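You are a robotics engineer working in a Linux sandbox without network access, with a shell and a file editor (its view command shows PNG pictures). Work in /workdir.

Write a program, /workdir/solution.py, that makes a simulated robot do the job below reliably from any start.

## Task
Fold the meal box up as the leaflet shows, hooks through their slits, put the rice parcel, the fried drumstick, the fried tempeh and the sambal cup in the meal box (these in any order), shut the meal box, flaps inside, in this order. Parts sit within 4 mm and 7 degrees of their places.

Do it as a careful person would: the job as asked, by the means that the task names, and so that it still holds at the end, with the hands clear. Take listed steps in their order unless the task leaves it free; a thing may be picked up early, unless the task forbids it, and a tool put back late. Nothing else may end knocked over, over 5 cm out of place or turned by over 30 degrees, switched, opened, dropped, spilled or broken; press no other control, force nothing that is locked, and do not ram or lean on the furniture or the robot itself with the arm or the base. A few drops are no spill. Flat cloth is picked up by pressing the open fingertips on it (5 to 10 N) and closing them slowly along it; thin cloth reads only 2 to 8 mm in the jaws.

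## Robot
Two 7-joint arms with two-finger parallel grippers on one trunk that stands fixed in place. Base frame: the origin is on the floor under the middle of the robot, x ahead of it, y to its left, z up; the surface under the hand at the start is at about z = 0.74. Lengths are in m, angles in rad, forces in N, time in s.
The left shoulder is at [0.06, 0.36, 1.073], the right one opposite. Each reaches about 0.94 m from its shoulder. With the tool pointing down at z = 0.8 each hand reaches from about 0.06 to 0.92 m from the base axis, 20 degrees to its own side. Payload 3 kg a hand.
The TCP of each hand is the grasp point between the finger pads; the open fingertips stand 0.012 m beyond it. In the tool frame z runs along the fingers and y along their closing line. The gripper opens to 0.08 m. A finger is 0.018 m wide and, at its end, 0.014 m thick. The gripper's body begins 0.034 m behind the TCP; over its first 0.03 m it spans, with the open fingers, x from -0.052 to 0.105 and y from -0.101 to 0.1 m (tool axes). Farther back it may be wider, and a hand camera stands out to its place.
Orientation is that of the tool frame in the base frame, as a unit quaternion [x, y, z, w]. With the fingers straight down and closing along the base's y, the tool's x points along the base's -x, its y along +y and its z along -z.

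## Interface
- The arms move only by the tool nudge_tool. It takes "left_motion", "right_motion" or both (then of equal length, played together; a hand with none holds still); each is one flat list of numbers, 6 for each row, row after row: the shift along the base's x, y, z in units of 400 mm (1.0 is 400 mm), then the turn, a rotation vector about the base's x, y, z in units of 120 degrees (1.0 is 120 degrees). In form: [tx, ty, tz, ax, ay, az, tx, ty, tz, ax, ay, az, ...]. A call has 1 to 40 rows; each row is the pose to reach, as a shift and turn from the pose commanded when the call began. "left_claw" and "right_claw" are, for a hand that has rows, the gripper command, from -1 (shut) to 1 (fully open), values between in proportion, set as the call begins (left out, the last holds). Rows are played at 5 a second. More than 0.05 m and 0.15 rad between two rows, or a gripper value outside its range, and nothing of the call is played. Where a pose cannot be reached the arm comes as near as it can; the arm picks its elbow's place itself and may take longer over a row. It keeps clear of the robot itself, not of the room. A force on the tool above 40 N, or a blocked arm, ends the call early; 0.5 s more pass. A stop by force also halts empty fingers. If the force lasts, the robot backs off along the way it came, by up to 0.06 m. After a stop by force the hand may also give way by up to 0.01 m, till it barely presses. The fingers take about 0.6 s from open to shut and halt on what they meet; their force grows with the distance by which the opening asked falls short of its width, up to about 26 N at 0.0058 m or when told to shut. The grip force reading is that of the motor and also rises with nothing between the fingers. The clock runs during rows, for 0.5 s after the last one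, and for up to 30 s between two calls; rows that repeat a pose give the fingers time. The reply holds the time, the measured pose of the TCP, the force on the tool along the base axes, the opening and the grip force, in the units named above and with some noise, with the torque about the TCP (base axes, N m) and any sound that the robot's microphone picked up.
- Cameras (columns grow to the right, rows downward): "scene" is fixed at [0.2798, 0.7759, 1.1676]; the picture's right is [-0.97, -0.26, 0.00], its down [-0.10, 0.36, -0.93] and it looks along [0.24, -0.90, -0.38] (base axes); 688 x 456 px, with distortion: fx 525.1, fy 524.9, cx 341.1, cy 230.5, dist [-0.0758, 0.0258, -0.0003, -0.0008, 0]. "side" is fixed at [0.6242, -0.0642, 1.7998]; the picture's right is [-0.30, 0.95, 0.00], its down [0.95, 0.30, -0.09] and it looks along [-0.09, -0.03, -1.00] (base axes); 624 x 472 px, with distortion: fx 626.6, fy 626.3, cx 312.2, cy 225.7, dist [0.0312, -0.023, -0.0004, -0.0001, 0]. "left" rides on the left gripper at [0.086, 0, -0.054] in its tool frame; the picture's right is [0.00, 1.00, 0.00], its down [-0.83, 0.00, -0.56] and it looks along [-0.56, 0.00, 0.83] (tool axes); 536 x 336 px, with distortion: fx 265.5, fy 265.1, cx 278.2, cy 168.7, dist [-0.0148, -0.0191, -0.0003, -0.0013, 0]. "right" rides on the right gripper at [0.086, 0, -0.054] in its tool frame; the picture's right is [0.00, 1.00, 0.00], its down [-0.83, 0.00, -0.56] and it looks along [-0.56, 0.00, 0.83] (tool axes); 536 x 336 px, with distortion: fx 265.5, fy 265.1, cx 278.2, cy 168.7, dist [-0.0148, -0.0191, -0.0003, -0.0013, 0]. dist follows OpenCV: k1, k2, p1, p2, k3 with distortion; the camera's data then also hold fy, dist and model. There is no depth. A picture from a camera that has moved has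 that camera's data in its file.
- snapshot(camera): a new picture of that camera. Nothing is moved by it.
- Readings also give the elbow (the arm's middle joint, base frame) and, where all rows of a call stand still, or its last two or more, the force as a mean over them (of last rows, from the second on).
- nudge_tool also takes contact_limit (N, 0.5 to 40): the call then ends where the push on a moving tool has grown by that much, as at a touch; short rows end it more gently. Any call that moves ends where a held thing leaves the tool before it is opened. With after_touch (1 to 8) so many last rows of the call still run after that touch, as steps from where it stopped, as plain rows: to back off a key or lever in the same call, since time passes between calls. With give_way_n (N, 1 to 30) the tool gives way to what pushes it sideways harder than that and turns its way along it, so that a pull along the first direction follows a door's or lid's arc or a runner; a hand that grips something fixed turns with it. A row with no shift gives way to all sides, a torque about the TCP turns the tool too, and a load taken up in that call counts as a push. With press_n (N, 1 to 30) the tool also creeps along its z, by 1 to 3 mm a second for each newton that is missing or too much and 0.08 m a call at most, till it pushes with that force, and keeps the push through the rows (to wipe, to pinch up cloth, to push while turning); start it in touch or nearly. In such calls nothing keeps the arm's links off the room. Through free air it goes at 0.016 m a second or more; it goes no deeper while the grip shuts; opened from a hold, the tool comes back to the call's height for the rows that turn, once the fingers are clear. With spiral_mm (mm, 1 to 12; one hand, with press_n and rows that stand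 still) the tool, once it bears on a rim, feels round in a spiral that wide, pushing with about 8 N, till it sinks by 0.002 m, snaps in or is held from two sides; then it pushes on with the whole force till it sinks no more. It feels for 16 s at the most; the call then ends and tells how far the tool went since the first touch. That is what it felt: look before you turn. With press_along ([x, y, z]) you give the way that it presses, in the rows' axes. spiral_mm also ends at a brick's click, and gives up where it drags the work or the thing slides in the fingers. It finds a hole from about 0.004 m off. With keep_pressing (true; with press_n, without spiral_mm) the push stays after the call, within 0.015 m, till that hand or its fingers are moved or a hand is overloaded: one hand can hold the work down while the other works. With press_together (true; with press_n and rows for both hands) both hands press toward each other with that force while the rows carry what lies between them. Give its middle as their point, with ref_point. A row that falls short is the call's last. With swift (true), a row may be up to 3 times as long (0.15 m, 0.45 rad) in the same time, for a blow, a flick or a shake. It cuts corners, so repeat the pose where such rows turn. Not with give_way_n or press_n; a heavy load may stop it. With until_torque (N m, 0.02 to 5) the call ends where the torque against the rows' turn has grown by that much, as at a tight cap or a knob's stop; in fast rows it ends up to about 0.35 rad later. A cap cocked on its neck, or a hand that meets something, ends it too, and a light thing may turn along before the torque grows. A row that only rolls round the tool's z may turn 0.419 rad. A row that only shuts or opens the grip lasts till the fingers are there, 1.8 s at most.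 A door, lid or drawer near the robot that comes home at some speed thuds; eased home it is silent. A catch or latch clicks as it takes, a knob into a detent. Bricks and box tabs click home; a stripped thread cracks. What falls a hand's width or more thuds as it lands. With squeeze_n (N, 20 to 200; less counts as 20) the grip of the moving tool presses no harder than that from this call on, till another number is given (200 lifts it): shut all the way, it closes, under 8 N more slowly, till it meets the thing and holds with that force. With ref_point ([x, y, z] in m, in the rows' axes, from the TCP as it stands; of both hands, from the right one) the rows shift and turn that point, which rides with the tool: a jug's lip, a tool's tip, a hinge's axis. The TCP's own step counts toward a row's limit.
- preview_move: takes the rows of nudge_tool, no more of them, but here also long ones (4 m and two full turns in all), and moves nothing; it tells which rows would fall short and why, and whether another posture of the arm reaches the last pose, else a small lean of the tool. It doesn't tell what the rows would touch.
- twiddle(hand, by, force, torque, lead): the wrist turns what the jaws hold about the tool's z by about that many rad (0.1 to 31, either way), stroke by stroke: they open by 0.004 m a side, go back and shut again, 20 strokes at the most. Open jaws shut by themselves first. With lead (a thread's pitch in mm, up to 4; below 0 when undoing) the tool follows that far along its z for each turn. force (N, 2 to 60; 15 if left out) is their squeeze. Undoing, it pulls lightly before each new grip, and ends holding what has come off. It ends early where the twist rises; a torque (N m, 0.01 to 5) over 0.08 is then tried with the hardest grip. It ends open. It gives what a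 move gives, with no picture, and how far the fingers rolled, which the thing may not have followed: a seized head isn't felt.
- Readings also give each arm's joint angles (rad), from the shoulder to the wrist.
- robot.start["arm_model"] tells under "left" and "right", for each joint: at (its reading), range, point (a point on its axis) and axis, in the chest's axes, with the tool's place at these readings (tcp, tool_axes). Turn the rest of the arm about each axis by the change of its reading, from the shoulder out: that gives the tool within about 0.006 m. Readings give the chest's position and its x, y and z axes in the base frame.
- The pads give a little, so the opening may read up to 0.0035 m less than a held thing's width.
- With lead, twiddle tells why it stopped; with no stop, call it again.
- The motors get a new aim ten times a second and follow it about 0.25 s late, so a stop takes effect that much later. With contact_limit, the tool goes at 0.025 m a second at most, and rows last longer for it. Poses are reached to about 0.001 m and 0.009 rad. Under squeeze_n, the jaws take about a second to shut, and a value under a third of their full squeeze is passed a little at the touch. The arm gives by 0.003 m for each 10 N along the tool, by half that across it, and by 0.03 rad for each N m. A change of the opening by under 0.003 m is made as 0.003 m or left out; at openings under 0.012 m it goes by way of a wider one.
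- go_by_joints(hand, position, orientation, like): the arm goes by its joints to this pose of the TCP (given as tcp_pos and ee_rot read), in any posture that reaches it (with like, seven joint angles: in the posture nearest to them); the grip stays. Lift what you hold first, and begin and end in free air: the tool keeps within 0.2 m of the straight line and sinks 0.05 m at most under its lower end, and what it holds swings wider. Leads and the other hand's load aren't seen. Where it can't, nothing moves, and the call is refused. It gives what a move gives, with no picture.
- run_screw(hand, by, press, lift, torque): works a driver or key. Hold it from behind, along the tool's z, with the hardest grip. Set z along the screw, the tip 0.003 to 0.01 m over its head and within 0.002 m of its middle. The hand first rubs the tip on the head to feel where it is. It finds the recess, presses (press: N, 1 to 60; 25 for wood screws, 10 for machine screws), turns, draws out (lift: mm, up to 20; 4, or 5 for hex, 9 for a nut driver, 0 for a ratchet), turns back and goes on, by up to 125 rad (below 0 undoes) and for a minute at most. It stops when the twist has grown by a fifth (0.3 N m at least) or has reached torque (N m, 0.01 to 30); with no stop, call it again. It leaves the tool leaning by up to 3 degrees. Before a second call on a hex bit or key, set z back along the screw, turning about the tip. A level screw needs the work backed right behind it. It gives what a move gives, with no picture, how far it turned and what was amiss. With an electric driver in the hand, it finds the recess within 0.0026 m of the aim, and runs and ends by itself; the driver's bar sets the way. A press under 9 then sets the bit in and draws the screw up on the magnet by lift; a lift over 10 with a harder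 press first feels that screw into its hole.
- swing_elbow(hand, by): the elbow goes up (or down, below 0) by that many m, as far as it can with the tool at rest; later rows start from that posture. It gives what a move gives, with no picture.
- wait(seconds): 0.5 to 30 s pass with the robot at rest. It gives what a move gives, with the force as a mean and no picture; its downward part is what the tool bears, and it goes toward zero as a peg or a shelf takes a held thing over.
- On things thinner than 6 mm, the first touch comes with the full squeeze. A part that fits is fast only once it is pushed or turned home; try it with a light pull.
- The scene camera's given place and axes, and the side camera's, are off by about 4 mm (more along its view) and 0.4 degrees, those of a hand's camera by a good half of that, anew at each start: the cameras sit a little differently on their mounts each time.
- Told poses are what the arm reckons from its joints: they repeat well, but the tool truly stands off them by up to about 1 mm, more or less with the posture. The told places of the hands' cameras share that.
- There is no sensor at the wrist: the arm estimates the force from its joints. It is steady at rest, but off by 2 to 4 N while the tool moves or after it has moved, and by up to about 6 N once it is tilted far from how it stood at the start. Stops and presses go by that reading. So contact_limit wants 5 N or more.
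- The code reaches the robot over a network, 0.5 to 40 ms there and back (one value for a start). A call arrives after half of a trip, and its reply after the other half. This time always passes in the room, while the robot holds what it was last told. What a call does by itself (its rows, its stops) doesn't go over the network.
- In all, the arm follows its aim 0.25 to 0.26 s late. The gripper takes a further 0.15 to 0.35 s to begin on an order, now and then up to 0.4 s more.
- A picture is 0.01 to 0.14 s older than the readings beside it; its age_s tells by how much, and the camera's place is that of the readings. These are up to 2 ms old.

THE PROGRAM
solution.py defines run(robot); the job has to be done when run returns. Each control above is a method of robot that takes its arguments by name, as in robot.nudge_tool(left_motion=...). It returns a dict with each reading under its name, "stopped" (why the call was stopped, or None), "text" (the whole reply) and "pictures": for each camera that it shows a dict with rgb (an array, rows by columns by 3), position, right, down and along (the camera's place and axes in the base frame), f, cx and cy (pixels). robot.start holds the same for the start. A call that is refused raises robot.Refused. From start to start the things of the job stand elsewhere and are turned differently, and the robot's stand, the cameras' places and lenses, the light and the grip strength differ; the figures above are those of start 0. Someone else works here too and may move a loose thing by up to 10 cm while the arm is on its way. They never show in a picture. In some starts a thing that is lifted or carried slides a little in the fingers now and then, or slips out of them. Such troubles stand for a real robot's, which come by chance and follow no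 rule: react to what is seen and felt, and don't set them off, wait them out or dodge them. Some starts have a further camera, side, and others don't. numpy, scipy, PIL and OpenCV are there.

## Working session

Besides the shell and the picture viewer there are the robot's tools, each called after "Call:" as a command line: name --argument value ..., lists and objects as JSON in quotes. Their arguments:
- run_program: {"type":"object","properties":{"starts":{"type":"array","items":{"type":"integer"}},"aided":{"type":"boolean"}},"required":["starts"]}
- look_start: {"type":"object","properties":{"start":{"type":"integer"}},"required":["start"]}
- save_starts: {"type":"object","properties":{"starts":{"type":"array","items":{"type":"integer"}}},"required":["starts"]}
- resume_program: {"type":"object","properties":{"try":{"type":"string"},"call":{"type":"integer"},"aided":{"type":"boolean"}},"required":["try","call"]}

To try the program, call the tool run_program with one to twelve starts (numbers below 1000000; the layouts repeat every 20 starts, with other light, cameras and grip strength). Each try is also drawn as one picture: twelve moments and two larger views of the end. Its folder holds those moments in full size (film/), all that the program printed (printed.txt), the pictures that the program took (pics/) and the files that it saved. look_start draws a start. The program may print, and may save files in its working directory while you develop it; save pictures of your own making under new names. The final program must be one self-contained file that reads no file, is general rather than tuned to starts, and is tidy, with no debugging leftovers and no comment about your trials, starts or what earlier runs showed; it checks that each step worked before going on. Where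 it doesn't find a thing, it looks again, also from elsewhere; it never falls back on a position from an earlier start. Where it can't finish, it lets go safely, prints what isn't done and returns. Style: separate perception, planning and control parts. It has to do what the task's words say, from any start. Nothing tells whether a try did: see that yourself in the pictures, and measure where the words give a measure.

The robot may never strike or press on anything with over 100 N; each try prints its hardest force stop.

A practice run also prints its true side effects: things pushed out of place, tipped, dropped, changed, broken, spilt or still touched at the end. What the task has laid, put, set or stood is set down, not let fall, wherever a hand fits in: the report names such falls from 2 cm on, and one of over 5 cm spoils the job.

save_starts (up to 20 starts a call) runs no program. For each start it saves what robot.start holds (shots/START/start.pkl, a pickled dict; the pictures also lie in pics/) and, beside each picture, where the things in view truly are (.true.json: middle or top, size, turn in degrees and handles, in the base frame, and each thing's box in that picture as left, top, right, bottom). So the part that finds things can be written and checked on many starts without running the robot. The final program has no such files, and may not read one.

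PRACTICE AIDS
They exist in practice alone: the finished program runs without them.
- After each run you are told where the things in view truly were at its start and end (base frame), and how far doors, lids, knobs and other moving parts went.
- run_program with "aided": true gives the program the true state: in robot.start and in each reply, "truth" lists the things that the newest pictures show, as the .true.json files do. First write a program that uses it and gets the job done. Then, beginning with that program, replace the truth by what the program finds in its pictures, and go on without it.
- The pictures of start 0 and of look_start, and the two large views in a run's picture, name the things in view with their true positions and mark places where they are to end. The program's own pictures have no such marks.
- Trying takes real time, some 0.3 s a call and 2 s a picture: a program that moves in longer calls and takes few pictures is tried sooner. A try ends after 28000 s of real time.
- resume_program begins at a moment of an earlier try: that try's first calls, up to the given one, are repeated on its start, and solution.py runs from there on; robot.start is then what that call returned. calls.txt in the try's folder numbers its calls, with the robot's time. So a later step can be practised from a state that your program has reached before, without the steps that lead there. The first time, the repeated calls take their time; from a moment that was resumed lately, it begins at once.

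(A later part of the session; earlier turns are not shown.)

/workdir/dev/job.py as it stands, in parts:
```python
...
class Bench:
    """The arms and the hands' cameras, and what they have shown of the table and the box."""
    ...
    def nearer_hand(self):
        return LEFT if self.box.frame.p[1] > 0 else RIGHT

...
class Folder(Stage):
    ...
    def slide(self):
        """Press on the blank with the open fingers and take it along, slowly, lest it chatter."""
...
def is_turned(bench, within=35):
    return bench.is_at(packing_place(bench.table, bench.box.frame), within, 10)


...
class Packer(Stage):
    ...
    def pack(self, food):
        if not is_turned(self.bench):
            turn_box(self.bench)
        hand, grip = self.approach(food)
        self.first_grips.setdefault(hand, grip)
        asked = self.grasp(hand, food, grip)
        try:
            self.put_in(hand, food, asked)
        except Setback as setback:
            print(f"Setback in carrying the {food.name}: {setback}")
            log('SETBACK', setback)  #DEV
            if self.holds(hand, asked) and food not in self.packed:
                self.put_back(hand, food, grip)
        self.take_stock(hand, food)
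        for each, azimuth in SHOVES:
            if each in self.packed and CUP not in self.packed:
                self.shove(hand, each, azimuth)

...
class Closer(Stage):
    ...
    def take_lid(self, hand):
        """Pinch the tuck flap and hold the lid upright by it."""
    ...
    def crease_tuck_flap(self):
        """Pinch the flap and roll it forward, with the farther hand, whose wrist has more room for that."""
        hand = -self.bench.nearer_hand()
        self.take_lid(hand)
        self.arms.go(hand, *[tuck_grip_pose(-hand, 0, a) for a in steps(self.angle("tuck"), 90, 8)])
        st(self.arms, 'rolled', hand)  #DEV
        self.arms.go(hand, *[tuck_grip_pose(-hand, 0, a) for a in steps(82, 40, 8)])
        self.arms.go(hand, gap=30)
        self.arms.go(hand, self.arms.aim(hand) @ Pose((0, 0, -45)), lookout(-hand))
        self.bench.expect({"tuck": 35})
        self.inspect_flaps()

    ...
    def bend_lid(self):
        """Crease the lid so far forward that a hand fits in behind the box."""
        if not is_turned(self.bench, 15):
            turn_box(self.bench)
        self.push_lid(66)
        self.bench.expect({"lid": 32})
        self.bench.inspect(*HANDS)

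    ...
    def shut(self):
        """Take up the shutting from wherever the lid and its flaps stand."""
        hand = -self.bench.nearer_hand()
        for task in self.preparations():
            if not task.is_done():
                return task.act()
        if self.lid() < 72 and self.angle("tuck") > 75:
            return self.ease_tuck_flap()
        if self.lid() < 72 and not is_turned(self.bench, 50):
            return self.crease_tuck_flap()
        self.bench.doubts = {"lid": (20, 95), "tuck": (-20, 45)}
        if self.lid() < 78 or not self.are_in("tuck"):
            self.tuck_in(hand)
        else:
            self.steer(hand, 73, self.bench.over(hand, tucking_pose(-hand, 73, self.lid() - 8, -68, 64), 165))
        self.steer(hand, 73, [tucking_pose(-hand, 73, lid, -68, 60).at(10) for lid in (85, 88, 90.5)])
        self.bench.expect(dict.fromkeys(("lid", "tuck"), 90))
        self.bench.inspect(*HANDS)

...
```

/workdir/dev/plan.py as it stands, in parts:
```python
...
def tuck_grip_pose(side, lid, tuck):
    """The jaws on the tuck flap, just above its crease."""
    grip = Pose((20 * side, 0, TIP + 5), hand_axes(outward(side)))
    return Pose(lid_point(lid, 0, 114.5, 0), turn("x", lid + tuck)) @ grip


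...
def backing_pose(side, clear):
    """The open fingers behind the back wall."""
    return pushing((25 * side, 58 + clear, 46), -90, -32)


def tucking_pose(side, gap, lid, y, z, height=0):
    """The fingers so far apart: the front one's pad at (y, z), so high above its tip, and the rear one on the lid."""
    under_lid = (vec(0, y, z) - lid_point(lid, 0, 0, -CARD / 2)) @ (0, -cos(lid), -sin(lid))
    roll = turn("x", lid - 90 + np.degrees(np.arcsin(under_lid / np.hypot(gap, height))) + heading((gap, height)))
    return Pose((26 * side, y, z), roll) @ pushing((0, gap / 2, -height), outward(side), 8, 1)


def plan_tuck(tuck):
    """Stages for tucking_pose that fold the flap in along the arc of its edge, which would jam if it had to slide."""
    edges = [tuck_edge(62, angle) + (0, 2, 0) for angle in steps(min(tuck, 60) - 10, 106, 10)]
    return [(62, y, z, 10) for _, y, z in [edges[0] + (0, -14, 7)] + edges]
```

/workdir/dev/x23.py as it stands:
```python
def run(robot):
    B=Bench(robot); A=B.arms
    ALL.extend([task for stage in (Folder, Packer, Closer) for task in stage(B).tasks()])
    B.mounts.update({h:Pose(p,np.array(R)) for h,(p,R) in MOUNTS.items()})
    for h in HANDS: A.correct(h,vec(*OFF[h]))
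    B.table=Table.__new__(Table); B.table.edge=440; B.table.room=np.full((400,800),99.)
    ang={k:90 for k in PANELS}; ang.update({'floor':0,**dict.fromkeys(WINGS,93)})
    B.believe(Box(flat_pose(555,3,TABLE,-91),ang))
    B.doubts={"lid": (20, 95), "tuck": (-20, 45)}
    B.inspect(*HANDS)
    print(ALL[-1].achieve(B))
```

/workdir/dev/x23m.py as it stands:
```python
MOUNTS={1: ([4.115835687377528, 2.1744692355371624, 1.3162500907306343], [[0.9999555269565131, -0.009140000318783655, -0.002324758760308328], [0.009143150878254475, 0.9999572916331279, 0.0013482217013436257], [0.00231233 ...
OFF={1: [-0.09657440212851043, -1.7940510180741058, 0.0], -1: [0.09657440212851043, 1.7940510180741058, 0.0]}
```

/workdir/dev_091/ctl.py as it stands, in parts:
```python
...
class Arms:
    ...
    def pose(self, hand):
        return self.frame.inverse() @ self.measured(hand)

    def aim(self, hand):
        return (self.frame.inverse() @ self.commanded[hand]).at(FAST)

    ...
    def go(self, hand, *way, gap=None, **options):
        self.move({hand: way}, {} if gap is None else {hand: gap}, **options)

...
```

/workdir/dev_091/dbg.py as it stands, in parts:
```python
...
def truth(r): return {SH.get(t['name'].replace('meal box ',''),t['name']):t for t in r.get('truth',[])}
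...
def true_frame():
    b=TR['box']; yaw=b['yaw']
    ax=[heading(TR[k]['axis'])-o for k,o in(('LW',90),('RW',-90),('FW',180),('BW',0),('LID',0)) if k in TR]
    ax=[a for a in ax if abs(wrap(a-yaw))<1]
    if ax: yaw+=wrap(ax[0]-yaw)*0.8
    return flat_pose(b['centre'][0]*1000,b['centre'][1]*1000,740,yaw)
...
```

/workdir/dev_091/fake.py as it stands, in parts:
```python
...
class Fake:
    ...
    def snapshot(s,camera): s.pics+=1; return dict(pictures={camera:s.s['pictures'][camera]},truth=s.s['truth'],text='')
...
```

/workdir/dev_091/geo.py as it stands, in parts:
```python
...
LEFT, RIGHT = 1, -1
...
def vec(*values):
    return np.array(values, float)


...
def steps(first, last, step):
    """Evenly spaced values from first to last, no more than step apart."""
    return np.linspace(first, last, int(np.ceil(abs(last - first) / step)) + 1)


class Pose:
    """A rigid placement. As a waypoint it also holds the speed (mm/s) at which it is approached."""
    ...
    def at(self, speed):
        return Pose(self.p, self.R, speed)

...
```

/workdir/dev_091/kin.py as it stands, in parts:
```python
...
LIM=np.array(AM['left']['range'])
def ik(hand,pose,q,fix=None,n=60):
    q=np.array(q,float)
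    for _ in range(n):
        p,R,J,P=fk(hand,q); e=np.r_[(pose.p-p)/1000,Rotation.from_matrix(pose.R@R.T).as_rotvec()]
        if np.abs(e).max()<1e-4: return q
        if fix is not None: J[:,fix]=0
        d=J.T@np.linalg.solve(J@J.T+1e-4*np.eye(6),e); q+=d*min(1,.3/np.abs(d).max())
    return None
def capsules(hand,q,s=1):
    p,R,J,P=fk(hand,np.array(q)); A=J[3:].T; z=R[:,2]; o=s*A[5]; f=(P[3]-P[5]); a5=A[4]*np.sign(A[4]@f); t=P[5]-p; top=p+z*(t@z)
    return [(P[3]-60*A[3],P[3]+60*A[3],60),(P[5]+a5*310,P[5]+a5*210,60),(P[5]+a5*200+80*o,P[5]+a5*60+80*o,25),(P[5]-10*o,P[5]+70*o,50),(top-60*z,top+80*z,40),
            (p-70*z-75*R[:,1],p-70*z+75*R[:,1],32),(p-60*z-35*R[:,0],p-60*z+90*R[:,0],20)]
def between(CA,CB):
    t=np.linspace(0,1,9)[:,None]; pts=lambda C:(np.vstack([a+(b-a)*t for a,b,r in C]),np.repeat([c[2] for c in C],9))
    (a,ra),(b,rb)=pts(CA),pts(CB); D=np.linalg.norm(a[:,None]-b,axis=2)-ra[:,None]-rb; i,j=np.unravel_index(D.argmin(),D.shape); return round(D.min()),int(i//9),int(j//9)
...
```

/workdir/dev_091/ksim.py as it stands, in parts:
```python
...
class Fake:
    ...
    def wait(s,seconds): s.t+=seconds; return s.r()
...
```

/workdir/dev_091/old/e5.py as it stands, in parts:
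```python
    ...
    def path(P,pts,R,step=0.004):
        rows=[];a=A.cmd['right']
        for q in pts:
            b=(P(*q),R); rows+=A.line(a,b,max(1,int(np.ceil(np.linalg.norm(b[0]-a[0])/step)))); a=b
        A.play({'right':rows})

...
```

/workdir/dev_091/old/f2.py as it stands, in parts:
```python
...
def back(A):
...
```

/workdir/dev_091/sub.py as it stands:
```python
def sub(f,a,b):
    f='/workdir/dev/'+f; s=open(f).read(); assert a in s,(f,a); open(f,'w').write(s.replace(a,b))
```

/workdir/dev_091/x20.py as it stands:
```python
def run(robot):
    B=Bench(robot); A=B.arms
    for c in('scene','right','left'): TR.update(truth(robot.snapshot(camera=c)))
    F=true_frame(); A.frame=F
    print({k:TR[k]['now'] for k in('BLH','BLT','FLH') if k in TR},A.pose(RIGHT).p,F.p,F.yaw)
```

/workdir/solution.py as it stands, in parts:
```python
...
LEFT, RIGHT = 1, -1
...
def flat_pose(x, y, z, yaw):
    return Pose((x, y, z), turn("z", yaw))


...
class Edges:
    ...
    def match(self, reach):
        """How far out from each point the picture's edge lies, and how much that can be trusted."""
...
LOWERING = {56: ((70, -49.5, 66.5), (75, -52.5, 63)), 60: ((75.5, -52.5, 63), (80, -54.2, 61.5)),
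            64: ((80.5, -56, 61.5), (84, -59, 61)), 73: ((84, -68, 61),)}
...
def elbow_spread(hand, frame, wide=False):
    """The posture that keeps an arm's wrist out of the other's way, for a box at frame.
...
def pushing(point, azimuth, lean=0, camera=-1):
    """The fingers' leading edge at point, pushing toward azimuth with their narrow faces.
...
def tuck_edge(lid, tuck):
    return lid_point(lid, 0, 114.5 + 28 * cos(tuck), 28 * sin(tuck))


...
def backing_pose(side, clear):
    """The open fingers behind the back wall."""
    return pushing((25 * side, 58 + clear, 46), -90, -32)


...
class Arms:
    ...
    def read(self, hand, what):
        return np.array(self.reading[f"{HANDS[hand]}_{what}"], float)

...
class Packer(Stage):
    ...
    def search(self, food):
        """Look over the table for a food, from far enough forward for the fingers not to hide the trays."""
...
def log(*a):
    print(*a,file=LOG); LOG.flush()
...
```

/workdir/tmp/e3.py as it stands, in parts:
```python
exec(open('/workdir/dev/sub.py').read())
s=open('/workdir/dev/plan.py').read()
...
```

Call:
resume_program --try "091_start322" --call 556 --aided true

```text
start 322: the program ran to its end; ended at 1121 s after 105 calls; force stops 0; side effects: none; picture: runs/094_start322/film.png
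truly, at the start (base frame, m): meal box middle [0.573, -0.093, 0.741], turned -97.0 degrees; rice parcel middle [0.581, -0.472, 0.76], turned 44.0 degrees; meal box inside top [0.573, -0.093, 0.741], turned -97.0 degrees; fried drumstick middle [0.711, 0.249, 0.759], turned 64.0 degrees; fried tempeh middle [0.797, 0.216, 0.753], turned 50.0 degrees; sambal cup middle [0.652, -0.536, 0.757], turned 48.0 degrees; meal box front left hook middle [0.515, 0.051, 0.741], turned to 0.0 degrees (shut 90.0, open 0.0); meal box front left corner tab middle [0.503, 0.026, 0.741], turned to 0.0 degrees (shut 90.0, open 0.0); meal box left wall middle [0.588, 0.023, 0.741], turned to 0.0 degrees (shut 90.0, open 0.0); meal box front wall middle [0.487, -0.082, 0.741], turned to -0.0 degrees (shut 90.0, open 0.0); meal box back left hook middle [0.666, 0.031, 0.741], turned to 0.0 degrees (shut 90.0, open 0.0); meal box back left corner tab middle [0.672, 0.004, 0.741], turned to 0.0 degrees (shut 90.0, open 0.0); meal box right wall middle [0.558, -0.21, 0.741], turned to 0.0 degrees (shut 90.0, open 0.0); meal box back right hook middle [0.632, -0.237, 0.741], turned to 0.0 degrees (shut 90.0, open 0.0); meal box front right hook middle [0.481, -0.218, 0.741], turned to 0.0 degrees (shut 90.0, open 0.0); meal box back right corner tab middle [0.644, -0.212, 0.741], turned to 0.0 degrees (shut 90.0, open 0.0)
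truly, at the end (base frame, m): meal box middle [0.541, -0.007, 0.741], turned -91.0 degrees; rice parcel middle [0.556, -0.052, 0.757], turned 81.0 degrees; meal box left lid wing middle [0.544, 0.078, 0.788], turned to 92.6 degrees (shut 90.0, open 0.0); meal box right lid wing middle [0.543, -0.092, 0.788], turned to 93.1 degrees (shut 90.0, open 0.0); meal box left wall middle [0.542, 0.081, 0.77], turned to 90.1 degrees (shut 90.0, open 0.0); meal box back left corner tab middle [0.582, 0.083, 0.768], turned to 89.9 degrees (shut 90.0, open 0.0); meal box right wall middle [0.54, -0.096, 0.77], turned to 89.6 degrees (shut 90.0, open 0.0); meal box front left corner tab middle [0.502, 0.083, 0.768], turned to 89.9 degrees (shut 90.0, open 0.0); meal box back right corner tab middle [0.58, -0.098, 0.768], turned to 89.1 degrees (shut 90.0, open 0.0); meal box front right corner tab middle [0.5, -0.097, 0.768], turned to 89.9 degrees (shut 90.0, open 0.0); meal box lid middle [0.543, -0.007, 0.798], turned to 91.2 degrees (shut 90.0, open 0.0); meal box tuck flap middle [0.485, -0.007, 0.785], turned to 85.8 degrees (shut 90.0, open 0.0); meal box back wall middle [0.6, -0.008, 0.769], turned to 88.7 degrees (shut 90.0, open 0.0); meal box front wall middle [0.482, -0.007, 0.769], turned to 89.3 degrees (shut 90.0, open 0.0); yellow tray middle [0.74, 0.248, 0.746], turned 56.0 degrees; pink tray middle [0.611, -0.499, 0.746], turned 48.0 degrees
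truly, parts that move: meal box front left hook turns from 90 (shut) to 0 (open) degrees: 0 at the start, 0 to 0 on the way, 0 at the end; meal box front left corner tab turns from 90 (shut) to 0 (open) degrees: 0 at the start, 0 to 90.1 on the way, 89.9 at the end; meal box left wall turns from 90 (shut) to 0 (open) degrees: 0 at the start, 0 to 90.1 on the way, 90.1 at the end; meal box front wall turns from 90 (shut) to 0 (open) degrees: -0 at the start, -0 to 89.7 on the way, 89.3 at the end; meal box back left hook turns from 90 (shut) to 0 (open) degrees: 0 at the start, 0 to 0 on the way, 0 at the end; meal box back left corner tab turns from 90 (shut) to 0 (open) degrees: 0 at the start, 0 to 90.1 on the way, 89.9 at the end; meal box right wall turns from 90 (shut) to 0 (open) degrees: 0 at the start, 0 to 89.9 on the way, 89.6 at the end; meal box back right hook turns from 90 (shut) to 0 (open) degrees: 0 at the start, 0 to 90.4 on the way, 90.4 at the end
True
```

```bash
cd /workdir && cat runs/094_start322/log.txt | cut -c1-190 | head -60
```

```text
LOOK2 971.0 lr [554.2  -0.7] -91.7 a0.62 err[4.7 0.3] -0.6 LID=48/50 TF=-10/-6 BRT=92/90 FRT=92/90 BLT=89/90 FLT=89/90
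== 26 shut the lid with its flaps inside 971.0
LOOK4 973.7 lr [554.1  -0.4] -91.7 a0.60 err[4.4 0.2] -0.6 LID=48/50 BRT=92/90 FRT=93/90 BLT=89/90 FLT=89/90
pinched 1.20 977.8 l[ 0.5 -0.2  0.5] F[ 2. -2.  2.] | [-4. -0.  1.] -0 t0 BLT=89.8 BW=88.7 FLT=89.6 FRT=89.8 FW=89.6 LID=49.9 LW=89.6 LWG=92.7 RW=89.9 RWG=93.2 TF=-10.1
rolled 983.3 l[ 0.9 -0.1  0.7] F[ 0. -1.  2.] | [-5. 40.  3.] 1 t3 BRT=89.7 LID=16.8 TF=70.7
LOOK6 990.6 lr [585.8   1.2] -91.9 a0.55 err[ 3.9 -2.1] -0.7 LID=17/20 TF=23/24
== 26 shut the lid with its flaps inside RETRY 990.6
pinched 2.30 1000.6 l[1. 0. 0.] F[ 1. -1.  1.] | [1. 1. 1.] -0 t0 LID=20.9 TF=23.5
LOOK8 1012.8 lr [541.2  -7.2] -89.7 a0.58 err[ 4.2 -0.8] -0.3 BRT=92/90 FRT=93/90 BLT=88/90 FLT=89/90
lid bent 1021.5 l[ 1.  -0.4  0.4] F[ 1. -1.  1.] | [-4.  1.  1.] 1 t0 LID=67.3
LOOK10 1030.0 lr [541.5  -7.4] -89.6 a0.56 err[ 4.4 -0.5] -0.3 LID=29/31 TF=19/24 BRT=92/90 FRT=93/90 BLT=88/90 FLT=88/90
== 26 shut the lid with its flaps inside RETRY 1030.0
LOOK12 1035.8 lr [541.5  -7.3] -89.6 a0.52 err[ 4.3 -0.5] -0.3 LID=29/31 BRT=92/90 FRT=93/90 BLT=89/90 FLT=88/90
pinched 1.20 1040.9 l[ 0.6 -0.2  0.2] F[-1. -0.  2.] | [-5.  2.  1.] 1 t0 LID=31.1 TF=17.2
rolled 1045.1 l[ 0.8 -0.2  0.2] F[ 2. -2.  2.] | [-5. 40.  3.] -0 t3 LID=16.9 TF=70.8
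LOOK14 1053.3 lr [565.8  -5.6] -89.9 a0.57 err[ 4.5 -2.3] -0.6 LID=16/19 TF=26/26
== 26 shut the lid with its flaps inside RETRY 1053.3
pinched 2.30 1063.5 r[ 0.4 -0.1  0.2] F[-0.  0. -1.] | [0. 2. 1.] -0 t0 LID=19.4 TF=26.4
LOOK16 1075.6 lr [543.2 -11.8] -90.9 a0.59 err[ 4.8 -0.8] -0.2 BRT=92/89 FRT=93/90 BLT=88/90 FLT=88/90
lid bent 1084.3 l[0.2 0.1 0.1] F[ 2.  0. -0.] | [-5.  1.  1.] -0 t0 LID=67.1
LOOK18 1089.8 lr [543.4 -11.6] -90.9 a0.54 err[ 4.6 -0.6] -0.2 LID=29/31 TF=27/26 BRT=93/89 FRT=93/90 BLT=89/90 FLT=89/90
== 26 shut the lid with its flaps inside RETRY 1089.8
tuck 56.2 1097.1 l[-0.1  0.4 -0.2] F[ 3. -0.  1.] | [-5.  1.  1.] -0 t0 LID=63.3
backed 1102.5 r[-0.4  0.2 -0.1] F[-1.  0. -2.] | [-5. -0.  1.] -0 t0 
tuck 54.6 1106.2 l[0.  1.  0.7] F[1. 1. 3.] | [-5. -1.  1.] -0 t0 LID=61.3 TF=115.1
tuck 54.2 1107.4 l[0.2 0.  0.7] F[ 2. -3.  3.] | [-5. -5.  1.] 1 t0 LID=74 TF=116.7
tuck 60.8 1108.8 l[ 0.2 -0.2  0. ] F[ 2. -3.  2.] | [-5. -1.  1.] -0 t0 LID=80.5 TF=101.7
tuck 64.0 1110.2 l[0.3 0.3 0.9] F[ 2. -1.  2.] | [-5. -1.  1.] -0 t0 LID=83.9 TF=90.8
tuck 72.9 1111.5 l[-0.5  0.4 -0.5] F[1. 1. 3.] | [-5. -2.  1.] -0 t0 LID=85.4 TF=90
tuck 72.9 1115.1 l[ 0.2 -0.1  0.7] F[0. 0. 2.] | [-5. -2.  1.] -0 t0 LID=91.2 TF=85.8
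LOOK20 1120.8 lr [541.1 -11.1] -91.1 a0.65 err[4.1 0.2] -0.5 LID=90/91 TF=89/86 BRT=92/89 FRT=92/90 BLT=90/90 FLT=91/90
```

```bash
cd /workdir; cd tmp; python3 - <<'EOF'
import glob,re,sys,numpy as np
sys.path.insert(0,'/workdir')
from solution import tuck_edge
R=[]
for f in sorted(glob.glob('../runs/06[6789]_*/log.txt')+glob.glob('../runs/07[45]_*/log.txt')+glob.glob('../runs/094*/log.txt')):
    L=open(f).read().split('\n'); S={}; bt=None
    for i,l in enumerate(L):
        if l.startswith('LOOK'):
            m=re.search(r'TF=(-?\d+)/',l)
            if m: bt=float(m[1])
            continue
        S.update({k:float(v) for k,v in re.findall(r'\b(LID|TF)=(-?[\d.]+)',l)})
        if l.startswith('backed'): S0=dict(S); m=re.search(r'\| \[(.*?)\]',l); by=float(m[1].split()[1]) if m else 0
        if i and L[i-1].startswith('backed'):
            m=re.match(r'tuck (\S+) \S+ [lr]\[(.*?)\]',l)
            if m and bt and 'TF' in S0:
                d=[float(x) for x in m[2].split()]
                h0=10+tuck_edge(S0['LID'],S0['TF'])[2]-tuck_edge(62,min(bt,60)-10)[2]
                h1=10+tuck_edge(S['LID'],S['TF'])[2]-tuck_edge(62,106)[2]-d[2]
                R.append((S0['LID'],S0['TF'],bt,by,h0,d[1],d[2],S['LID'],S['TF'],h1))
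R=np.array(R); np.set_printoptions(precision=1,suppress=True,linewidth=150)
print('lid0 tf0 tfbel boxy h0 dy dz lid1 tf1 h1',len(R)); print(np.percentile(R,[0,10,50,90,100],axis=0)); print(R[np.argsort(-R[:,-1])][:8])
EOF
```

```text
lid0 tf0 tfbel boxy h0 dy dz lid1 tf1 h1 43
[[ 60.5  26.4  27.   -5.    0.1  -1.   -0.2  57.6 100.1   3.9]
 [ 61.   32.3  32.   -2.    1.8  -0.7   0.2  59.6 102.9   7.4]
 [ 61.4  33.4  34.   -1.    6.2  -0.3   1.1  61.2 109.3   9.9]
 [ 63.   65.2  68.    0.    7.7   0.2   2.2  63.1 113.6  12.6]
 [ 63.6  65.9  69.    3.    9.6   1.    3.5  65.2 115.1  15.8]]
[[ 60.5  34.8  37.   -1.    9.6  -0.3   2.3  57.6 106.1  15.8]
 [ 61.4  65.3  68.   -5.    4.8  -0.1   1.1  59.  114.6  13.7]
 [ 61.   33.3  33.   -0.    7.2  -0.    1.2  59.2 110.5  13.5]
 [ 61.6  62.   66.   -4.    5.7  -0.3   0.6  59.8 114.5  12.8]
 [ 61.1  33.2  32.   -1.    6.6  -0.4   3.5  58.9 102.7  12.7]
 [ 61.9  33.7  35.   -1.    6.    0.4   3.2  59.5 101.6  12.1]
 [ 62.5  33.3  34.   -3.    4.3  -0.3   1.   60.1 113.1  11.9]
 [ 60.7  32.8  32.   -1.    7.6  -0.    0.1  60.7 113.6  11.7]]
```

```bash
cd /workdir && cat > dev/x24.py <<'EOF'
def run(robot):
    B=Bench(robot); A=B.arms; h=RIGHT
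    for c in('scene','right','left'): TR.update(truth(robot.snapshot(camera=c)))
    F=true_frame(); A.frame=F@Pose((0.4,1.1,0.3))
    for err,ov,lid in ((0,2,62),(0,3.5,62),(-1.5,2,62),(-1.5,3.5,62),(-1.5,3.5,61),(-3,3.5,61),(2,3.5,61),(0,3.5,61)):
        edges=[tuck_edge(lid,a)+(0,ov+err,0) for a in steps(23.5,58,10)]
        arc=[tucking_pose(-h,56,62,y,z,10).at(30) for _,y,z in [edges[0]+(0,-14,7)]+edges]
        A.go(h,arc[0]); T0=truth(robot.snapshot(camera='scene'))
        A.go(h,*arc)
        T=truth(robot.snapshot(camera='scene')); l,t=T['LID']['now'],T['TF']['now']
        log(err,ov,lid,'from',T0['LID']['now'],T0['TF']['now'],'to',l,t,'h',round(10+tuck_edge(l,t)[2]-edges[-1][2],1),A.pose(h).p-A.aim(h).p,A.read(h,'contact_force')@F.R,A.read(-h,'contact_force')@F.R)
        A.go(h,*reversed(arc))
EOF
python3 dev/mk.py x24.py
```

```text
(no output)
```

Call:
resume_program --try "091_start322" --call 547 --aided true

```text
start 322: the program crashed; ended at 985 s after 37 calls; force stops 0; side effects: meal box lid is still touched; picture: runs/095_start322/film.png
truly, at the start (base frame, m): meal box middle [0.573, -0.093, 0.741], turned -97.0 degrees; rice parcel middle [0.581, -0.472, 0.76], turned 44.0 degrees; meal box inside top [0.573, -0.093, 0.741], turned -97.0 degrees; fried drumstick middle [0.711, 0.249, 0.759], turned 64.0 degrees; fried tempeh middle [0.797, 0.216, 0.753], turned 50.0 degrees; sambal cup middle [0.652, -0.536, 0.757], turned 48.0 degrees; meal box front left hook middle [0.515, 0.051, 0.741], turned to 0.0 degrees (shut 90.0, open 0.0); meal box front left corner tab middle [0.503, 0.026, 0.741], turned to 0.0 degrees (shut 90.0, open 0.0); meal box left wall middle [0.588, 0.023, 0.741], turned to 0.0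 degrees (shut 90.0, open 0.0); meal box front wall middle [0.487, -0.082, 0.741], turned to -0.0 degrees (shut 90.0, open 0.0); meal box back left hook middle [0.666, 0.031, 0.741], turned to 0.0 degrees (shut 90.0, open 0.0); meal box back left corner tab middle [0.672, 0.004, 0.741], turned to 0.0 degrees (shut 90.0, open 0.0); meal box right wall middle [0.558, -0.21, 0.741], turned to 0.0 degrees (shut 90.0, open 0.0); meal box back right hook middle [0.632, -0.237, 0.741], turned to 0.0 degrees (shut 90.0, open 0.0); meal box front right hook middle [0.481, -0.218, 0.741], turned to 0.0 degrees (shut 90.0, open 0.0); meal box back right corner tab middle [0.644, -0.212, 0.741], turned to 0.0 degrees (shut 90.0, open 0.0)
truly, at the end (base frame, m): meal box middle [0.552, 0.0, 0.741], turned -92.0 degrees; rice parcel middle [0.564, -0.051, 0.757], turned 80.0 degrees; fried drumstick middle [0.559, 0.051, 0.756], turned 69.0 degrees; fried tempeh middle [0.579, -0.002, 0.75], turned -3.0 degrees; sambal cup middle [0.524, -0.006, 0.754], turned 37.0 degrees; meal box tuck flap middle [0.499, 0.002, 0.856], turned to 28.7 degrees (shut 90.0, open 0.0); meal box back wall middle [0.611, -0.002, 0.769], turned to 89.3 degrees (shut 90.0, open 0.0); meal box lid middle [0.562, 0.0, 0.827], turned to 60.5 degrees (shut 90.0, open 0.0); meal box right lid wing middle [0.554, -0.085, 0.818], turned to 93.2 degrees (shut 90.0, open 0.0); meal box front wall middle [0.494, 0.002, 0.769], turned to 89.4 degrees (shut 90.0, open 0.0); meal box left wall middle [0.555, 0.089, 0.77], turned to 89.6 degrees (shut 90.0, open 0.0); meal box front right corner tab middle [0.51, -0.089, 0.768], turned to 89.7 degrees (shut 90.0, open 0.0); meal box right wall middle [0.55, -0.088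, 0.77], turned to 89.9 degrees (shut 90.0, open 0.0); meal box back right corner tab middle [0.589, -0.091, 0.768], turned to 89.6 degrees (shut 90.0, open 0.0); meal box back right hook middle [0.568, -0.086, 0.759], turned to 90.4 degrees (shut 90.0, open 0.0); yellow tray middle [0.74, 0.248, 0.746], turned 56.0 degrees
truly, parts that move: meal box front left hook turns from 90 (shut) to 0 (open) degrees: 0 at the start, 0 to 0 on the way, 0 at the end; meal box front left corner tab turns from 90 (shut) to 0 (open) degrees: 0 at the start, 0 to 0 on the way, 0 at the end; meal box left wall turns from 90 (shut) to 0 (open) degrees: 0 at the start, 0 to 89.6 on the way, 89.6 at the end; meal box front wall turns from 90 (shut) to 0 (open) degrees: -0 at the start, -0 to 89.7 on the way, 89.4 at the end; meal box back left hook turns from 90 (shut) to 0 (open) degrees: 0 at the start, 0 to 0 on the way, 0 at the end; meal box back left corner tab turns from 90 (shut) to 0 (open) degrees: 0 at the start, 0 to 89.8 on the way, 89.8 at the end; meal box right wall turns from 90 (shut) to 0 (open) degrees: 0 at the start, 0 to 89.9 on the way, 89.9 at the end; meal box back right hook turns from 90 (shut) to 0 (open) degrees: 0 at the start, 0 to 90.4 on the way, 90.4 at the end
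Traceback (most recent call last):
  File "solution.py", line 2026, in run
    A.go(h,*arc)
    ~~~~^^^^^^^^
  File "solution.py", line 1010, in go
    self.move({hand: way}, {} if gap is None else {hand: gap}, **options)
    ~~~~~~~~~^^^^^^^^^^^^^^^^^^^^^^^^^^^^^^^^^^^^^^^^^^^^^^^^^^^^^^^^^^^^
  File "solution.py", line 1027, in move
    stop = self.play({hand: path[done:done + 40] for hand, path in paths.items()}, gaps or {}, options)
  File "solution.py", line 1065, in play
    raise Setback("an arm fell short of its pose")
<run_path>.Setback: an arm fell short of its pose
```

```bash
cd /workdir && cat runs/095_start322/log.txt | cut -c1-190 | head -30
```

```text
0 2 62 from 60.3 33.5 to 59.4 63.8 h 13.2 [ 0.1 -0.3  0.6] [-0.4 -0.7  0.1] [ 2.5  0.3 -0.4]
0 3.5 62 from 60.0 28.6 to 60.4 64.2 h 10.9 [ 0.  -0.6  0.7] [-1.9 -3.4  2.7] [ 1.8  2.  -0.9]
-1.5 2 62 from 58.7 29.1 to 60.0 52.8 h 16.6 [-0.4 -0.4  1. ] [ 0.9 -3.7  2.6] [ 1.   1.5 -0.5]
-1.5 3.5 62 from 60.4 28.6 to 60.7 62.5 h 10.9 [-0.1 -0.1  0.1] [ 0.3 -3.5  1.3] [ 1.2  2.3 -0.6]
-1.5 3.5 61 from 59.6 28.6 to 60.4 63.6 h 9.0 [-0.2  0.2  0.9] [-0.1 -1.2  1.9] [0.4 5.4 0.3]
-3 3.5 61 from 60.4 28.6 to 60.7 60.0 h 9.8 [ 0.2 -0.3  0.2] [ 0.3 -2.9 -0.4] [2.6 2.2 0.5]
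   !! right hand out of reach, approached as far as the arm can: row 3 (row 3: the arm would meet the other arm; short by 0.004 m and 0.0 rad)
SHORT [(-1, array([ 18.8, -32.3, 105. ]), array([ 19.2, -43.9, 118.7]), [0.143, 0.452, 0.469, 2.108, 0.031, 0.695, -0.988])]
```

```bash
cd /workdir; python3 - <<'EOF'
exec(open('dev/sub.py').read())
sub('plan.py','''    """Stages for tucking_pose that fold the flap in along the arc of its edge, which would jam if it had to slide."""
    edges = [tuck_edge(62, angle) + (0, 2, 0) for angle in steps(min(tuck, 60) - 10, 106, 10)]
''','''    """Stages for tucking_pose that fold the flap in along the arc of its edge, which would jam if it had to slide.

    The pad bears hardest at first, when it has to take the edge along by friction alone.
    """
    edges = [tuck_edge(62, angle) + (0, 2, 0) + np.interp(angle, (55, 100), (2, 0)) * vec(0, 1, 1)
             for angle in steps(min(tuck, 60) - 10, 106, 10)]
''')
sub('job.py','''        hand = -self.bench.nearer_hand()
        self.take_lid(hand)
        self.arms.go(hand, *[tuck_grip_pose(-hand, 0, a) for a in steps(self.angle("tuck"), 90, 8)])
''','''        hand, leaning = -self.bench.nearer_hand(), self.lid() > 10
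        self.take_lid(hand)
        self.arms.go(hand, *[tuck_grip_pose(-hand, 0, a) for a in steps(self.angle("tuck"), 90, 8)])
        if leaning:
            self.arms.wait(6)  # A lid that is bent already takes up part of the roll, so the crease needs time to set.
''')
EOF
python3 dev/mk.py; sed -n 26,62p dev/ksim.py | cut -c1-250; sed -n 19,25p dev/kin.py | cut -c1-250
```

```text
    def wait(s,seconds): s.t+=seconds; return s.r()
    def go_by_joints(s,hand,like,position,orientation):
        h=1 if hand=='left' else -1; s.P[h]=Pose(1000*vec(*position),Rotation.from_quat(orientation).as_matrix()); q=kin.ik(h,s.P[h],like); s.q[h]=s.q[h] if q is None else q; s.C[h]=kin.capsules(h,s.q[h]); s.t+=2; return s.r()
    def nudge_tool(s,**a):
        rows={h:np.reshape(a[n+'_motion'],(-1,6)) for h,n in HANDS.items() if n+'_motion' in a}; P0=dict(s.P)
        for h in rows: s.gap[h]=40*(a.get(HANDS[h]+'_claw',s.gap[h]/40-1)+1)
        for i in range(len(next(iter(rows.values())))):
            s.t+=.2
            for h,r in rows.items():
                n=HANDS[h][0]; was=s.P[h]; P=s.P[h]=Pose(P0[h].p+400*r[i,:3],Rotation.from_rotvec(r[i,3:]*np.radians(120)).as_matrix()@P0[h].R)
                q=kin.ik(h,P,s.q[h])
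                if q is None: s.note(n+'reach',-1,P.p.round()); continue
                d=np.abs(q-s.q[h]); s.note(n+'jump',.65-d.max(),f'q{d.argmax()+1}'); s.q[h]=q
                m=np.minimum(q-kin.LIM[:,0],kin.LIM[:,1]-q); s.note(n+'lim',m.min()-.12,f'q{m.argmin()+1}={q[m.argmin()]:.2f}')
                s.C[h]=kin.capsules(h,q); el=(s.C[h][0][0]+s.C[h][0][1])/2; s.note(n+'elbow',np.hypot(*el[:2])-170,el.round())
                if '-b' in sys.argv and s.B and P.p[2]<740+230:
                    W=s.B.box.place(PN,PTS); L=P.inverse().apply(W); at=s.B.box.frame.inverse().apply(P.p).round()
                    D={k:(L@E[:,:3].T+E[:,3]).max(1) for k,E in BODY.items()}
                    if np.linalg.norm(P.p-was.p)>22: D['fing']=np.max([np.abs(L[:,0])-10,np.abs(np.abs(L[:,1])-s.gap[h]/2-10)-10,np.abs(L[:,2]+11)-23],0)-3
                    for k in(2,3,4):
                        p0,p1,rr=s.C[h][k]; t=np.clip((W-p0)@(p1-p0)/np.sum((p1-p0)**2),0,1); D[f'link{k+3}']=np.linalg.norm(W-p0-t[:,None]*(p1-p0),axis=1)-rr
                    for k,d in D.items(): s.note(n+k,d.min()-.5,f'{S.TN.get(list(S.PANELS)[PN[d.argmin()]])}{at}')
            d=kin.between(s.C[1],s.C[-1]); s.note('arms',d[0]-(8 if d[1]==d[2]>=5 else 25),d)
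        s.t+=.5; return s.r()
def simulate(k,shift=(0,0,0)):
    L=LAY[str(k)]; f=Fake(); xy=lambda n:1000*vec(*L[n]['centre'][:2]); S.ALL.clear()
    T=Table0.__new__(Table0); T.edge=int(50*round((L['edge']-345)/50)+340); taken=np.zeros((400,800),np.uint8); taken[S.MAP_X>T.edge+315]=1
    for a,b,w in((S.RICE,S.CUP,65),(S.DRUMSTICK,S.TEMPEH,70)):
        c=flat_pose(*(.6*xy(a.name)+.4*xy(b.name)),0,S.heading(xy(b.name)-xy(a.name))).apply([(*p,0) for p in S.rectangle(-100,100,-w,w)])
        cv2.fillConvexPoly(taken,((c[:,1::-1]-(-800,200))/2).astype(np.int32),1)
    T.room=2*(ndimage.distance_transform_edt(1-taken)-ndimage.distance_transform_edt(taken)); S.Table=lambda v:T
    first=[flat_pose(*xy('meal box'),740,L['meal box']['yaw'])]
    S.locate_box=lambda v,b,*a,**k:S.Box(first.pop(),b.angles) if first else b
    S.folding_place=lambda t:(lambda p:flat_pose(*(p.p+(*shift[:2],0)),p.yaw+shift[2]))(fp0(t))
    class Finder:
        def __init__(s,view,food): s.food=food
        def find(s,allowed): t=L[s.food.name]; return {flat_pose(*xy(s.food.name),744,t['yaw']+90*(s.food is S.TEMPEH)+180*(s.food is S.DRUMSTICK)):1} if allowed.sum()>9000 else {}
def capsules(hand,q,s=1):
    p,R,J,P=fk(hand,np.array(q)); A=J[3:].T; z=R[:,2]; o=s*A[5]; f=(P[3]-P[5]); a5=A[4]*np.sign(A[4]@f); t=P[5]-p; top=p+z*(t@z)
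    return [(P[3]-60*A[3],P[3]+60*A[3],60),(P[5]+a5*310,P[5]+a5*210,60),(P[5]+a5*200+80*o,P[5]+a5*60+80*o,25),(P[5]-10*o,P[5]+70*o,50),(top-60*z,top+80*z,40),
            (p-70*z-75*R[:,1],p-70*z+75*R[:,1],32),(p-60*z-35*R[:,0],p-60*z+90*R[:,0],20)]
def between(CA,CB):
    t=np.linspace(0,1,9)[:,None]; pts=lambda C:(np.vstack([a+(b-a)*t for a,b,r in C]),np.repeat([c[2] for c in C],9))
    (a,ra),(b,rb)=pts(CA),pts(CB); D=np.linalg.norm(a[:,None]-b,axis=2)-ra[:,None]-rb; i,j=np.unravel_index(D.argmin(),D.shape); return round(D.min()),int(i//9),int(j//9)
```

```bash
cd /workdir/tmp && cat > k10.py <<'EOF'
import sys; sys.path[:0]=['/workdir','/workdir/dev']
from solution import *
import kin
def posture(h,pose,d):
    q=vec(0.2,0.3,0.1,1.9,0,0.9,0.3)
    best=None
    for q7 in (-2.5,-1,0.3,1.5):
        q0=vec(-d/2,0.3,d/2,1.9,0,0.9,q7); q=kin.ik(h,pose,q0,n=200)
        for _ in range(4):
            if q is None: break
            q=kin.ik(h,pose,q+0.6*(d-(q[2]-q[0]))*vec(-1,0,1,0,0,0,0))
        if q is not None and (q>kin.LIM[:,0]).all() and (q<kin.LIM[:,1]).all() and (best is None or abs(q[4])<abs(best[4])): best=q
    return best
def clear(X,Y,stages,back,sp=0.33,wide=1.2):
    h=RIGHT if Y>=0 else LEFT; F=flat_pose(X,Y,740,-91)
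    qb=posture(-h,F@back(h),wide); CB=kin.capsules(-h,qb); out=[]; q=None
    for g,s in stages:
        P=F@tucking_pose(-h,g,*s); q=posture(h,P,sp) if q is None else kin.ik(h,P,q)
        out.append(kin.between(kin.capsules(h,q),CB))
    return out
low=[(g,s) for g,ss in LOWERING.items() for s in ss]
old=[(56,(62,*(tuck_edge(62,a)+(0,2,0))[1:],10)) for a in steps(23,106,20)]
new=[(56,(62,*(tuck_edge(62,a)+(0,2,0)+np.interp(a,(55,100),(2,0))*vec(0,1,1))[1:],10)) for a in steps(23,106,20)]
bad=[(56,(62,*(tuck_edge(61,a)+(0,5.5,0))[1:],10)) for a in (23,32,41,58)]
ok=[(56,(62,*(tuck_edge(62,a)+(0,3.5,0))[1:],10)) for a in (23,32,41,58)]
b0=lambda h:backing_pose(h,.5)
if __name__=='__main__':
  print('wide',elbow_spread(LEFT,flat_pose(555,3,740,-91),True))
  for n,s in(('old',old+low[:2]),('new',new),('bad',bad),('ok',ok)): print(n,clear(555,3,s,b0))
  for n,b in(('pitch35',lambda h:pushing((25*h,58.5,46),-90,-35)),('x32',lambda h:pushing((32*h,58.5,46),-90,-32)),('z42',lambda h:pushing((25*h,58.5,42),-90,-32))): print(n,clear(555,3,new,b))
EOF
python3 k10.py
```

```text
wide 0.918
old [(28, 5, 5), (37, 5, 6), (41, 5, 6), (41, 5, 6), (37, 5, 6), (28, 5, 5), (32, 5, 6), (30, 5, 6)]
new [(22, 5, 5), (31, 5, 5), (36, 5, 6), (38, 5, 6), (36, 5, 6), (28, 5, 5)]
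bad [(18, 5, 5), (23, 5, 5), (27, 5, 5), (32, 5, 5)]
ok [(25, 5, 5), (31, 5, 5), (35, 5, 6), (39, 5, 6)]
pitch35 [(27, 5, 5), (35, 5, 6), (39, 5, 6), (41, 5, 6), (39, 5, 6), (32, 5, 6)]
x32 [(22, 5, 5), (31, 5, 5), (37, 5, 5), (40, 5, 5), (37, 5, 5), (29, 5, 5)]
z42 [(25, 5, 5), (34, 5, 5), (39, 5, 6), (41, 5, 6), (39, 5, 6), (31, 5, 5)]
```

```bash
cd /workdir && python3 - <<'EOF'
exec(open('dev/sub.py').read())
sub('plan.py','for angle in steps(min(tuck, 60) - 10, 106, 10)]','for angle in steps(min(tuck, 60) - 6, 106, 10)]')
sub('plan.py','pushing((25 * side, 58 + clear, 46), -90, -32)','pushing((25 * side, 58 + clear, 42), -90, -32)')
EOF
python3 dev/mk.py; cd tmp; cat > k11.py <<'EOF'
from k10 import *
for t in (22,27,33): print(t,clear(555,3,[(56,s) for s in plan_tuck(t)][:3]+[(56,plan_tuck(t)[-1])]+low[:1],b0))
for Y in (3,-150,60,-5):
    h=RIGHT if Y>=0 else LEFT
    print(Y,[X for X in range(555,620,5) if posture(-h,flat_pose(X,Y,740,-90)@backing_pose(h,14),0.9) is not None][-1:])
EOF
python3 k11.py; cd ..; timeout 500 python3 dev/ksim.py -b T=24,25,26 2 9 15 2>&1 | tail -14 | cut -c1-260; sed -n 160,180p runs/091_start337/calls.txt | tr '\n' ';'
```

```text
22 [(36, 5, 6), (20, 5, 5), (27, 5, 5), (31, 5, 5), (35, 5, 6)]
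27 [(39, 5, 6), (24, 5, 5), (30, 5, 5), (31, 5, 5), (35, 5, 6)]
33 [(42, 5, 6), (28, 5, 5), (33, 5, 5), (31, 5, 5), (35, 5, 6)]
3 [580]
-150 [615]
60 [605]
-5 [580]
L2 e440 at [555.   0.] slides 2 t693
    25 lpalm -26.60 TF[ -0. -24. 115.] t660; lfing -9.87 TF[ -0.  34. 202.] t663
    26 arms -1.00 (24, 5, 6) t682; lpalm -25.22 LID[-19. -32.  74.] t685; lbulge -10.60 TF[-19. -19.  93.] t678; lrod -3.91 TF[-19. -19.  93.] t678; lfing -1.79 TF[-19.  -2. 166.] t669; llink7 -8.78 TF[-19. -31.  73.] t685
L9 e340 at [470.   0.] slides 1 t662
    25 lpalm -26.60 TF[ -0. -24. 115.] t629; lfing -9.87 TF[ -0.  34. 202.] t631
    26 arms -1.00 (24, 5, 6) t651; lpalm -25.22 LID[-19. -32.  74.] t653; lbulge -10.60 TF[-19. -19.  93.] t646; lrod -3.91 TF[-19. -19.  93.] t646; lfing -1.79 TF[-19.  -2. 166.] t637; llink7 -8.78 TF[-19. -31.  73.] t654
L15 e440 at [ 540. -150.] slides 2 t701
    25 lpalm -26.60 TF[  0. -24. 115.] t670; lfing -9.87 TF[  0.  34. 202.] t672
    26 arms -1.00 (24, 5, 6) t692; lpalm -25.22 LID[-19. -32.  74.] t695; lbulge -10.60 TF[-19. -19.  93.] t688; lrod -3.91 TF[-19. -19.  93.] t688; lfing -1.79 TF[-19.  -2. 166.] t678; llink7 -8.79 TF[-19. -31.  73.] t695
160 284.6 s nudge_tool;161 287.2 s nudge_tool;162 288.2 s wait;163 288.2 s snapshot;164 291.8 s nudge_tool;165 296.1 s nudge_tool;166 297.2 s nudge_tool;167 299.1 s nudge_tool;168 300.1 s wait;169 300.1 s snapshot;170 302.9 s nudge_tool;171 304.3 s nudge_tool;172 306.6 s nudge_tool;173 309.1 s nudge_tool;174 310.2 s nudge_tool;175 313.5 s nudge_tool;176 315.2 s nudge_tool;177 316.9 s nudge_tool;178 318.0 s go_by_joints;179 319.0 s wait;180 319.0 s snapshot;
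```

```bash
cd /workdir && python3 - <<'EOF'
exec(open('dev/sub.py').read())
sub('plan.py','for angle in steps(min(tuck, 60) - 6, 106, 10)]','for angle in steps(np.clip(tuck - 6, 23, 54), 106, 10)]')
sub('job.py','not is_turned(self.bench, 50):','not is_turned(self.bench):')
sub('job.py','is_turned(self.bench, 15)','is_turned(self.bench, 12)')
EOF
sed -i "s/('BLH','BLT','FLH')/('BLH','BLT','BRH','BRT')/; s/A.pose(RIGHT).p/A.pose(LEFT).p/" dev/x20.py; python3 dev/mk.py x20.py; grep -h "^prised" runs/07[45]_*/log.txt | grep "B[LR]T" | sed -E 's/prised [0-9.]+ //; s/\|.*t0//' | cut -c1-90 | head -30
```

```text
r[ 0.3 -0.1  0.1] F[-2. -0. -2.]  BLH=90.5 BLT=56.4
l[-0.  -0.1 -0.1] F[ 2. -1.  0.]  BRH=90 BRT=55.5
r[ 0.2 -0.   0.5] F[-2.  1. -1.]  BLH=89.8 BLT=55.4
l[0.8 0.1 0.1] F[1. 0. 1.]  BRH=90 BRT=53.9
r[-1.5  0.   1.2] F[-4.  2.  3.]  BLH=96.9 BLT=50.3
l[0.1 0.5 0.3] F[2. 1. 1.]  BRH=90.2 BRT=54.8
r[-1.6  0.2  2. ] F[-4. -1.  4.]  BLH=94.6 BLT=50
l[ 0.6 -0.1  0.1] F[1. 0. 0.]  BRH=86 BRT=54.1
r[-0.5 -0.4 -0.1] F[-1. -0. -1.]  BLH=90.9 BLT=55
l[-0.   0.3 -0.1] F[ 3. -1.  2.]  BRH=90.3 BRT=55.4
r[-0.   0.3 -0.1] F[-3.  0. -1.]  BLH=90.1 BLT=55.6
l[ 1.7 -0.9  1.4] F[ 6. -2.  4.]  BRH=95.3 BRT=51.4
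r[-1.2 -0.6  1.7] F[-5.  2.  4.]  BLH=92.3 BLT=52.3
l[ 1.6 -0.2  1.6] F[6. 1. 6.]  BRH=105.5 BRT=50.5
r[-0.2 -0.8 -0.3] F[-2.  1.  1.]  BLH=90.8 BLT=55
l[-0.1 -0.1 -0.1] F[2. 1. 0.]  BRH=90.1 BRT=54.9
r[-1.5  0.2  1.7] F[-8.  4.  9.]  BLH=105 BLT=50.7
l[ 1.6 -0.1  1.2] F[ 6. -0.  4.]  BRH=102.2 BRT=50.3
r[-1.1 -0.1  1.5] F[-5.  1.  4.]  BLH=103.7 BLT=52.3
l[1.2 0.2 1.6] F[ 7. -2.  3.]  BRH=99.6 BRT=51.9
r[-0.5  0.2  1.9] F[-4.  1.  4.]  BLH=99.7 BLT=53.6
l[ 0.2 -0.   0.2] F[ 4. -0.  0.]  BRH=90.1 BRT=54.6
r[-1.1  0.1  1.8] F[-5.  2.  6.]  BLH=108.3 BLT=52.1
l[-0.   0.5 -0.3] F[-1.  0. -1.]  BRH=90.1 BRT=55.8
```

Call:
resume_program --try "091_start337" --call 173 --aided true

```text
start 337: the program ran to its end; ended at 310 s after 4 calls; force stops 0; side effects: meal box is still touched; meal box back is still touched; meal box back right tab is still touched; picture: runs/096_start337/film.png
truly, at the start (base frame, m): meal box middle [0.619, -0.055, 0.741], turned -1.0 degrees; rice parcel middle [0.709, -0.363, 0.76], turned -121.0 degrees; meal box inside top [0.619, -0.055, 0.741], turned -1.0 degrees; fried drumstick middle [0.665, 0.415, 0.759], turned -153.0 degrees; fried tempeh middle [0.617, 0.493, 0.753], turned -167.0 degrees; sambal cup middle [0.625, -0.319, 0.757], turned -117.0 degrees; meal box tuck flap middle [0.624, 0.189, 0.741], turned to 0.0 degrees (shut 90.0, open 0.0); meal box lid middle [0.623, 0.118, 0.741], turned to -0.0 degrees (shut 90.0, open 0.0); meal box front left corner tab middle [0.509, -0.138, 0.741], turned to 0.0 degrees (shut 90.0, open 0.0); meal box front left hook middle [0.483, -0.129, 0.741], turned to 0.0 degrees (shut 90.0, open 0.0); yellow tray middle [0.643, 0.433, 0.746], turned -161.0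 degrees; meal box left lid wing middle [0.527, 0.12, 0.741], turned to 0.0 degrees (shut 90.0, open 0.0); meal box left wall middle [0.502, -0.053, 0.741], turned to 0.0 degrees (shut 90.0, open 0.0); meal box front wall middle [0.617, -0.142, 0.741], turned to -0.0 degrees (shut 90.0, open 0.0); meal box right lid wing middle [0.718, 0.116, 0.741], turned to 0.0 degrees (shut 90.0, open 0.0); meal box back left hook middle [0.486, 0.024, 0.741], turned to 0.0 degrees (shut 90.0, open 0.0)
truly, at the end (base frame, m): meal box middle [0.56, -0.003, 0.741], turned 87.0 degrees; rice parcel middle [0.709, -0.363, 0.76], turned -121.0 degrees; meal box inside top [0.56, -0.003, 0.741], turned 87.0 degrees; fried drumstick middle [0.665, 0.415, 0.759], turned -153.0 degrees; fried tempeh middle [0.617, 0.493, 0.753], turned -167.0 degrees; sambal cup middle [0.625, -0.319, 0.757], turned -117.0 degrees; meal box back right hook middle [0.49, 0.11, 0.777], turned to 85.9 degrees (shut 90.0, open 0.0); meal box back right corner tab middle [0.48, 0.103, 0.756], turned to 55.0 degrees (shut 90.0, open 0.0); meal box back left corner tab middle [0.47, -0.097, 0.757], turned to 60.3 degrees (shut 90.0, open 0.0); meal box back left hook middle [0.479, -0.104, 0.778], turned to 90.2 degrees (shut 90.0, open 0.0); meal box left wall middle [0.556, -0.091, 0.77], turned to 90.5 degrees (shut 90.0, open 0.0); meal box back wall middle [0.473, 0.002, 0.741], turned to -0.0 degrees (shut 90.0, open 0.0); meal box right lid wing middle [0.393, 0.1, 0.746], turned to 33.9 degrees (shut 90.0, open 0.0); meal box right wall middle [0.565, 0.085, 0.77], turned to 90.4 degrees (shut 90.0, open 0.0); meal box left lid wing middle [0.383, -0.087, 0.746], turned to 34.0 degrees (shut 90.0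, open 0.0); meal box lid middle [0.388, 0.006, 0.741], turned to 0.0 degrees (shut 90.0, open 0.0)
truly, parts that move: meal box tuck flap turns from 90 (shut) to 0 (open) degrees: 0 at the start, 0 to 0 on the way, -0 at the end; meal box lid turns from 90 (shut) to 0 (open) degrees: -0 at the start, -1.7 to 0.4 on the way, 0 at the end; meal box front left corner tab turns from 90 (shut) to 0 (open) degrees: 0 at the start, -0.2 to 0.2 on the way, 0.2 at the end; meal box front left hook turns from 90 (shut) to 0 (open) degrees: 0 at the start, -0.1 to 172 on the way, 89.6 at the end; meal box left lid wing turns from 90 (shut) to 0 (open) degrees: 0 at the start, -1.2 to 72.6 on the way, 34 at the end; meal box left wall turns from 90 (shut) to 0 (open) degrees: 0 at the start, 0 to 168.1 on the way, 90.5 at the end; meal box front wall turns from 90 (shut) to 0 (open) degrees: -0 at the start, -0 to 0.2 on the way, 0.2 at the end; meal box right lid wing turns from 90 (shut) to 0 (open) degrees: 0 at the start, 0 to 72.4 on the way, 33.9 at the end
{'BLH': 90.2, 'BLT': 60.3, 'BRH': 85.9, 'BRT': 55.0} [120.2  89.   44.2] [560.  -3. 740.] 87.1100758191106
```

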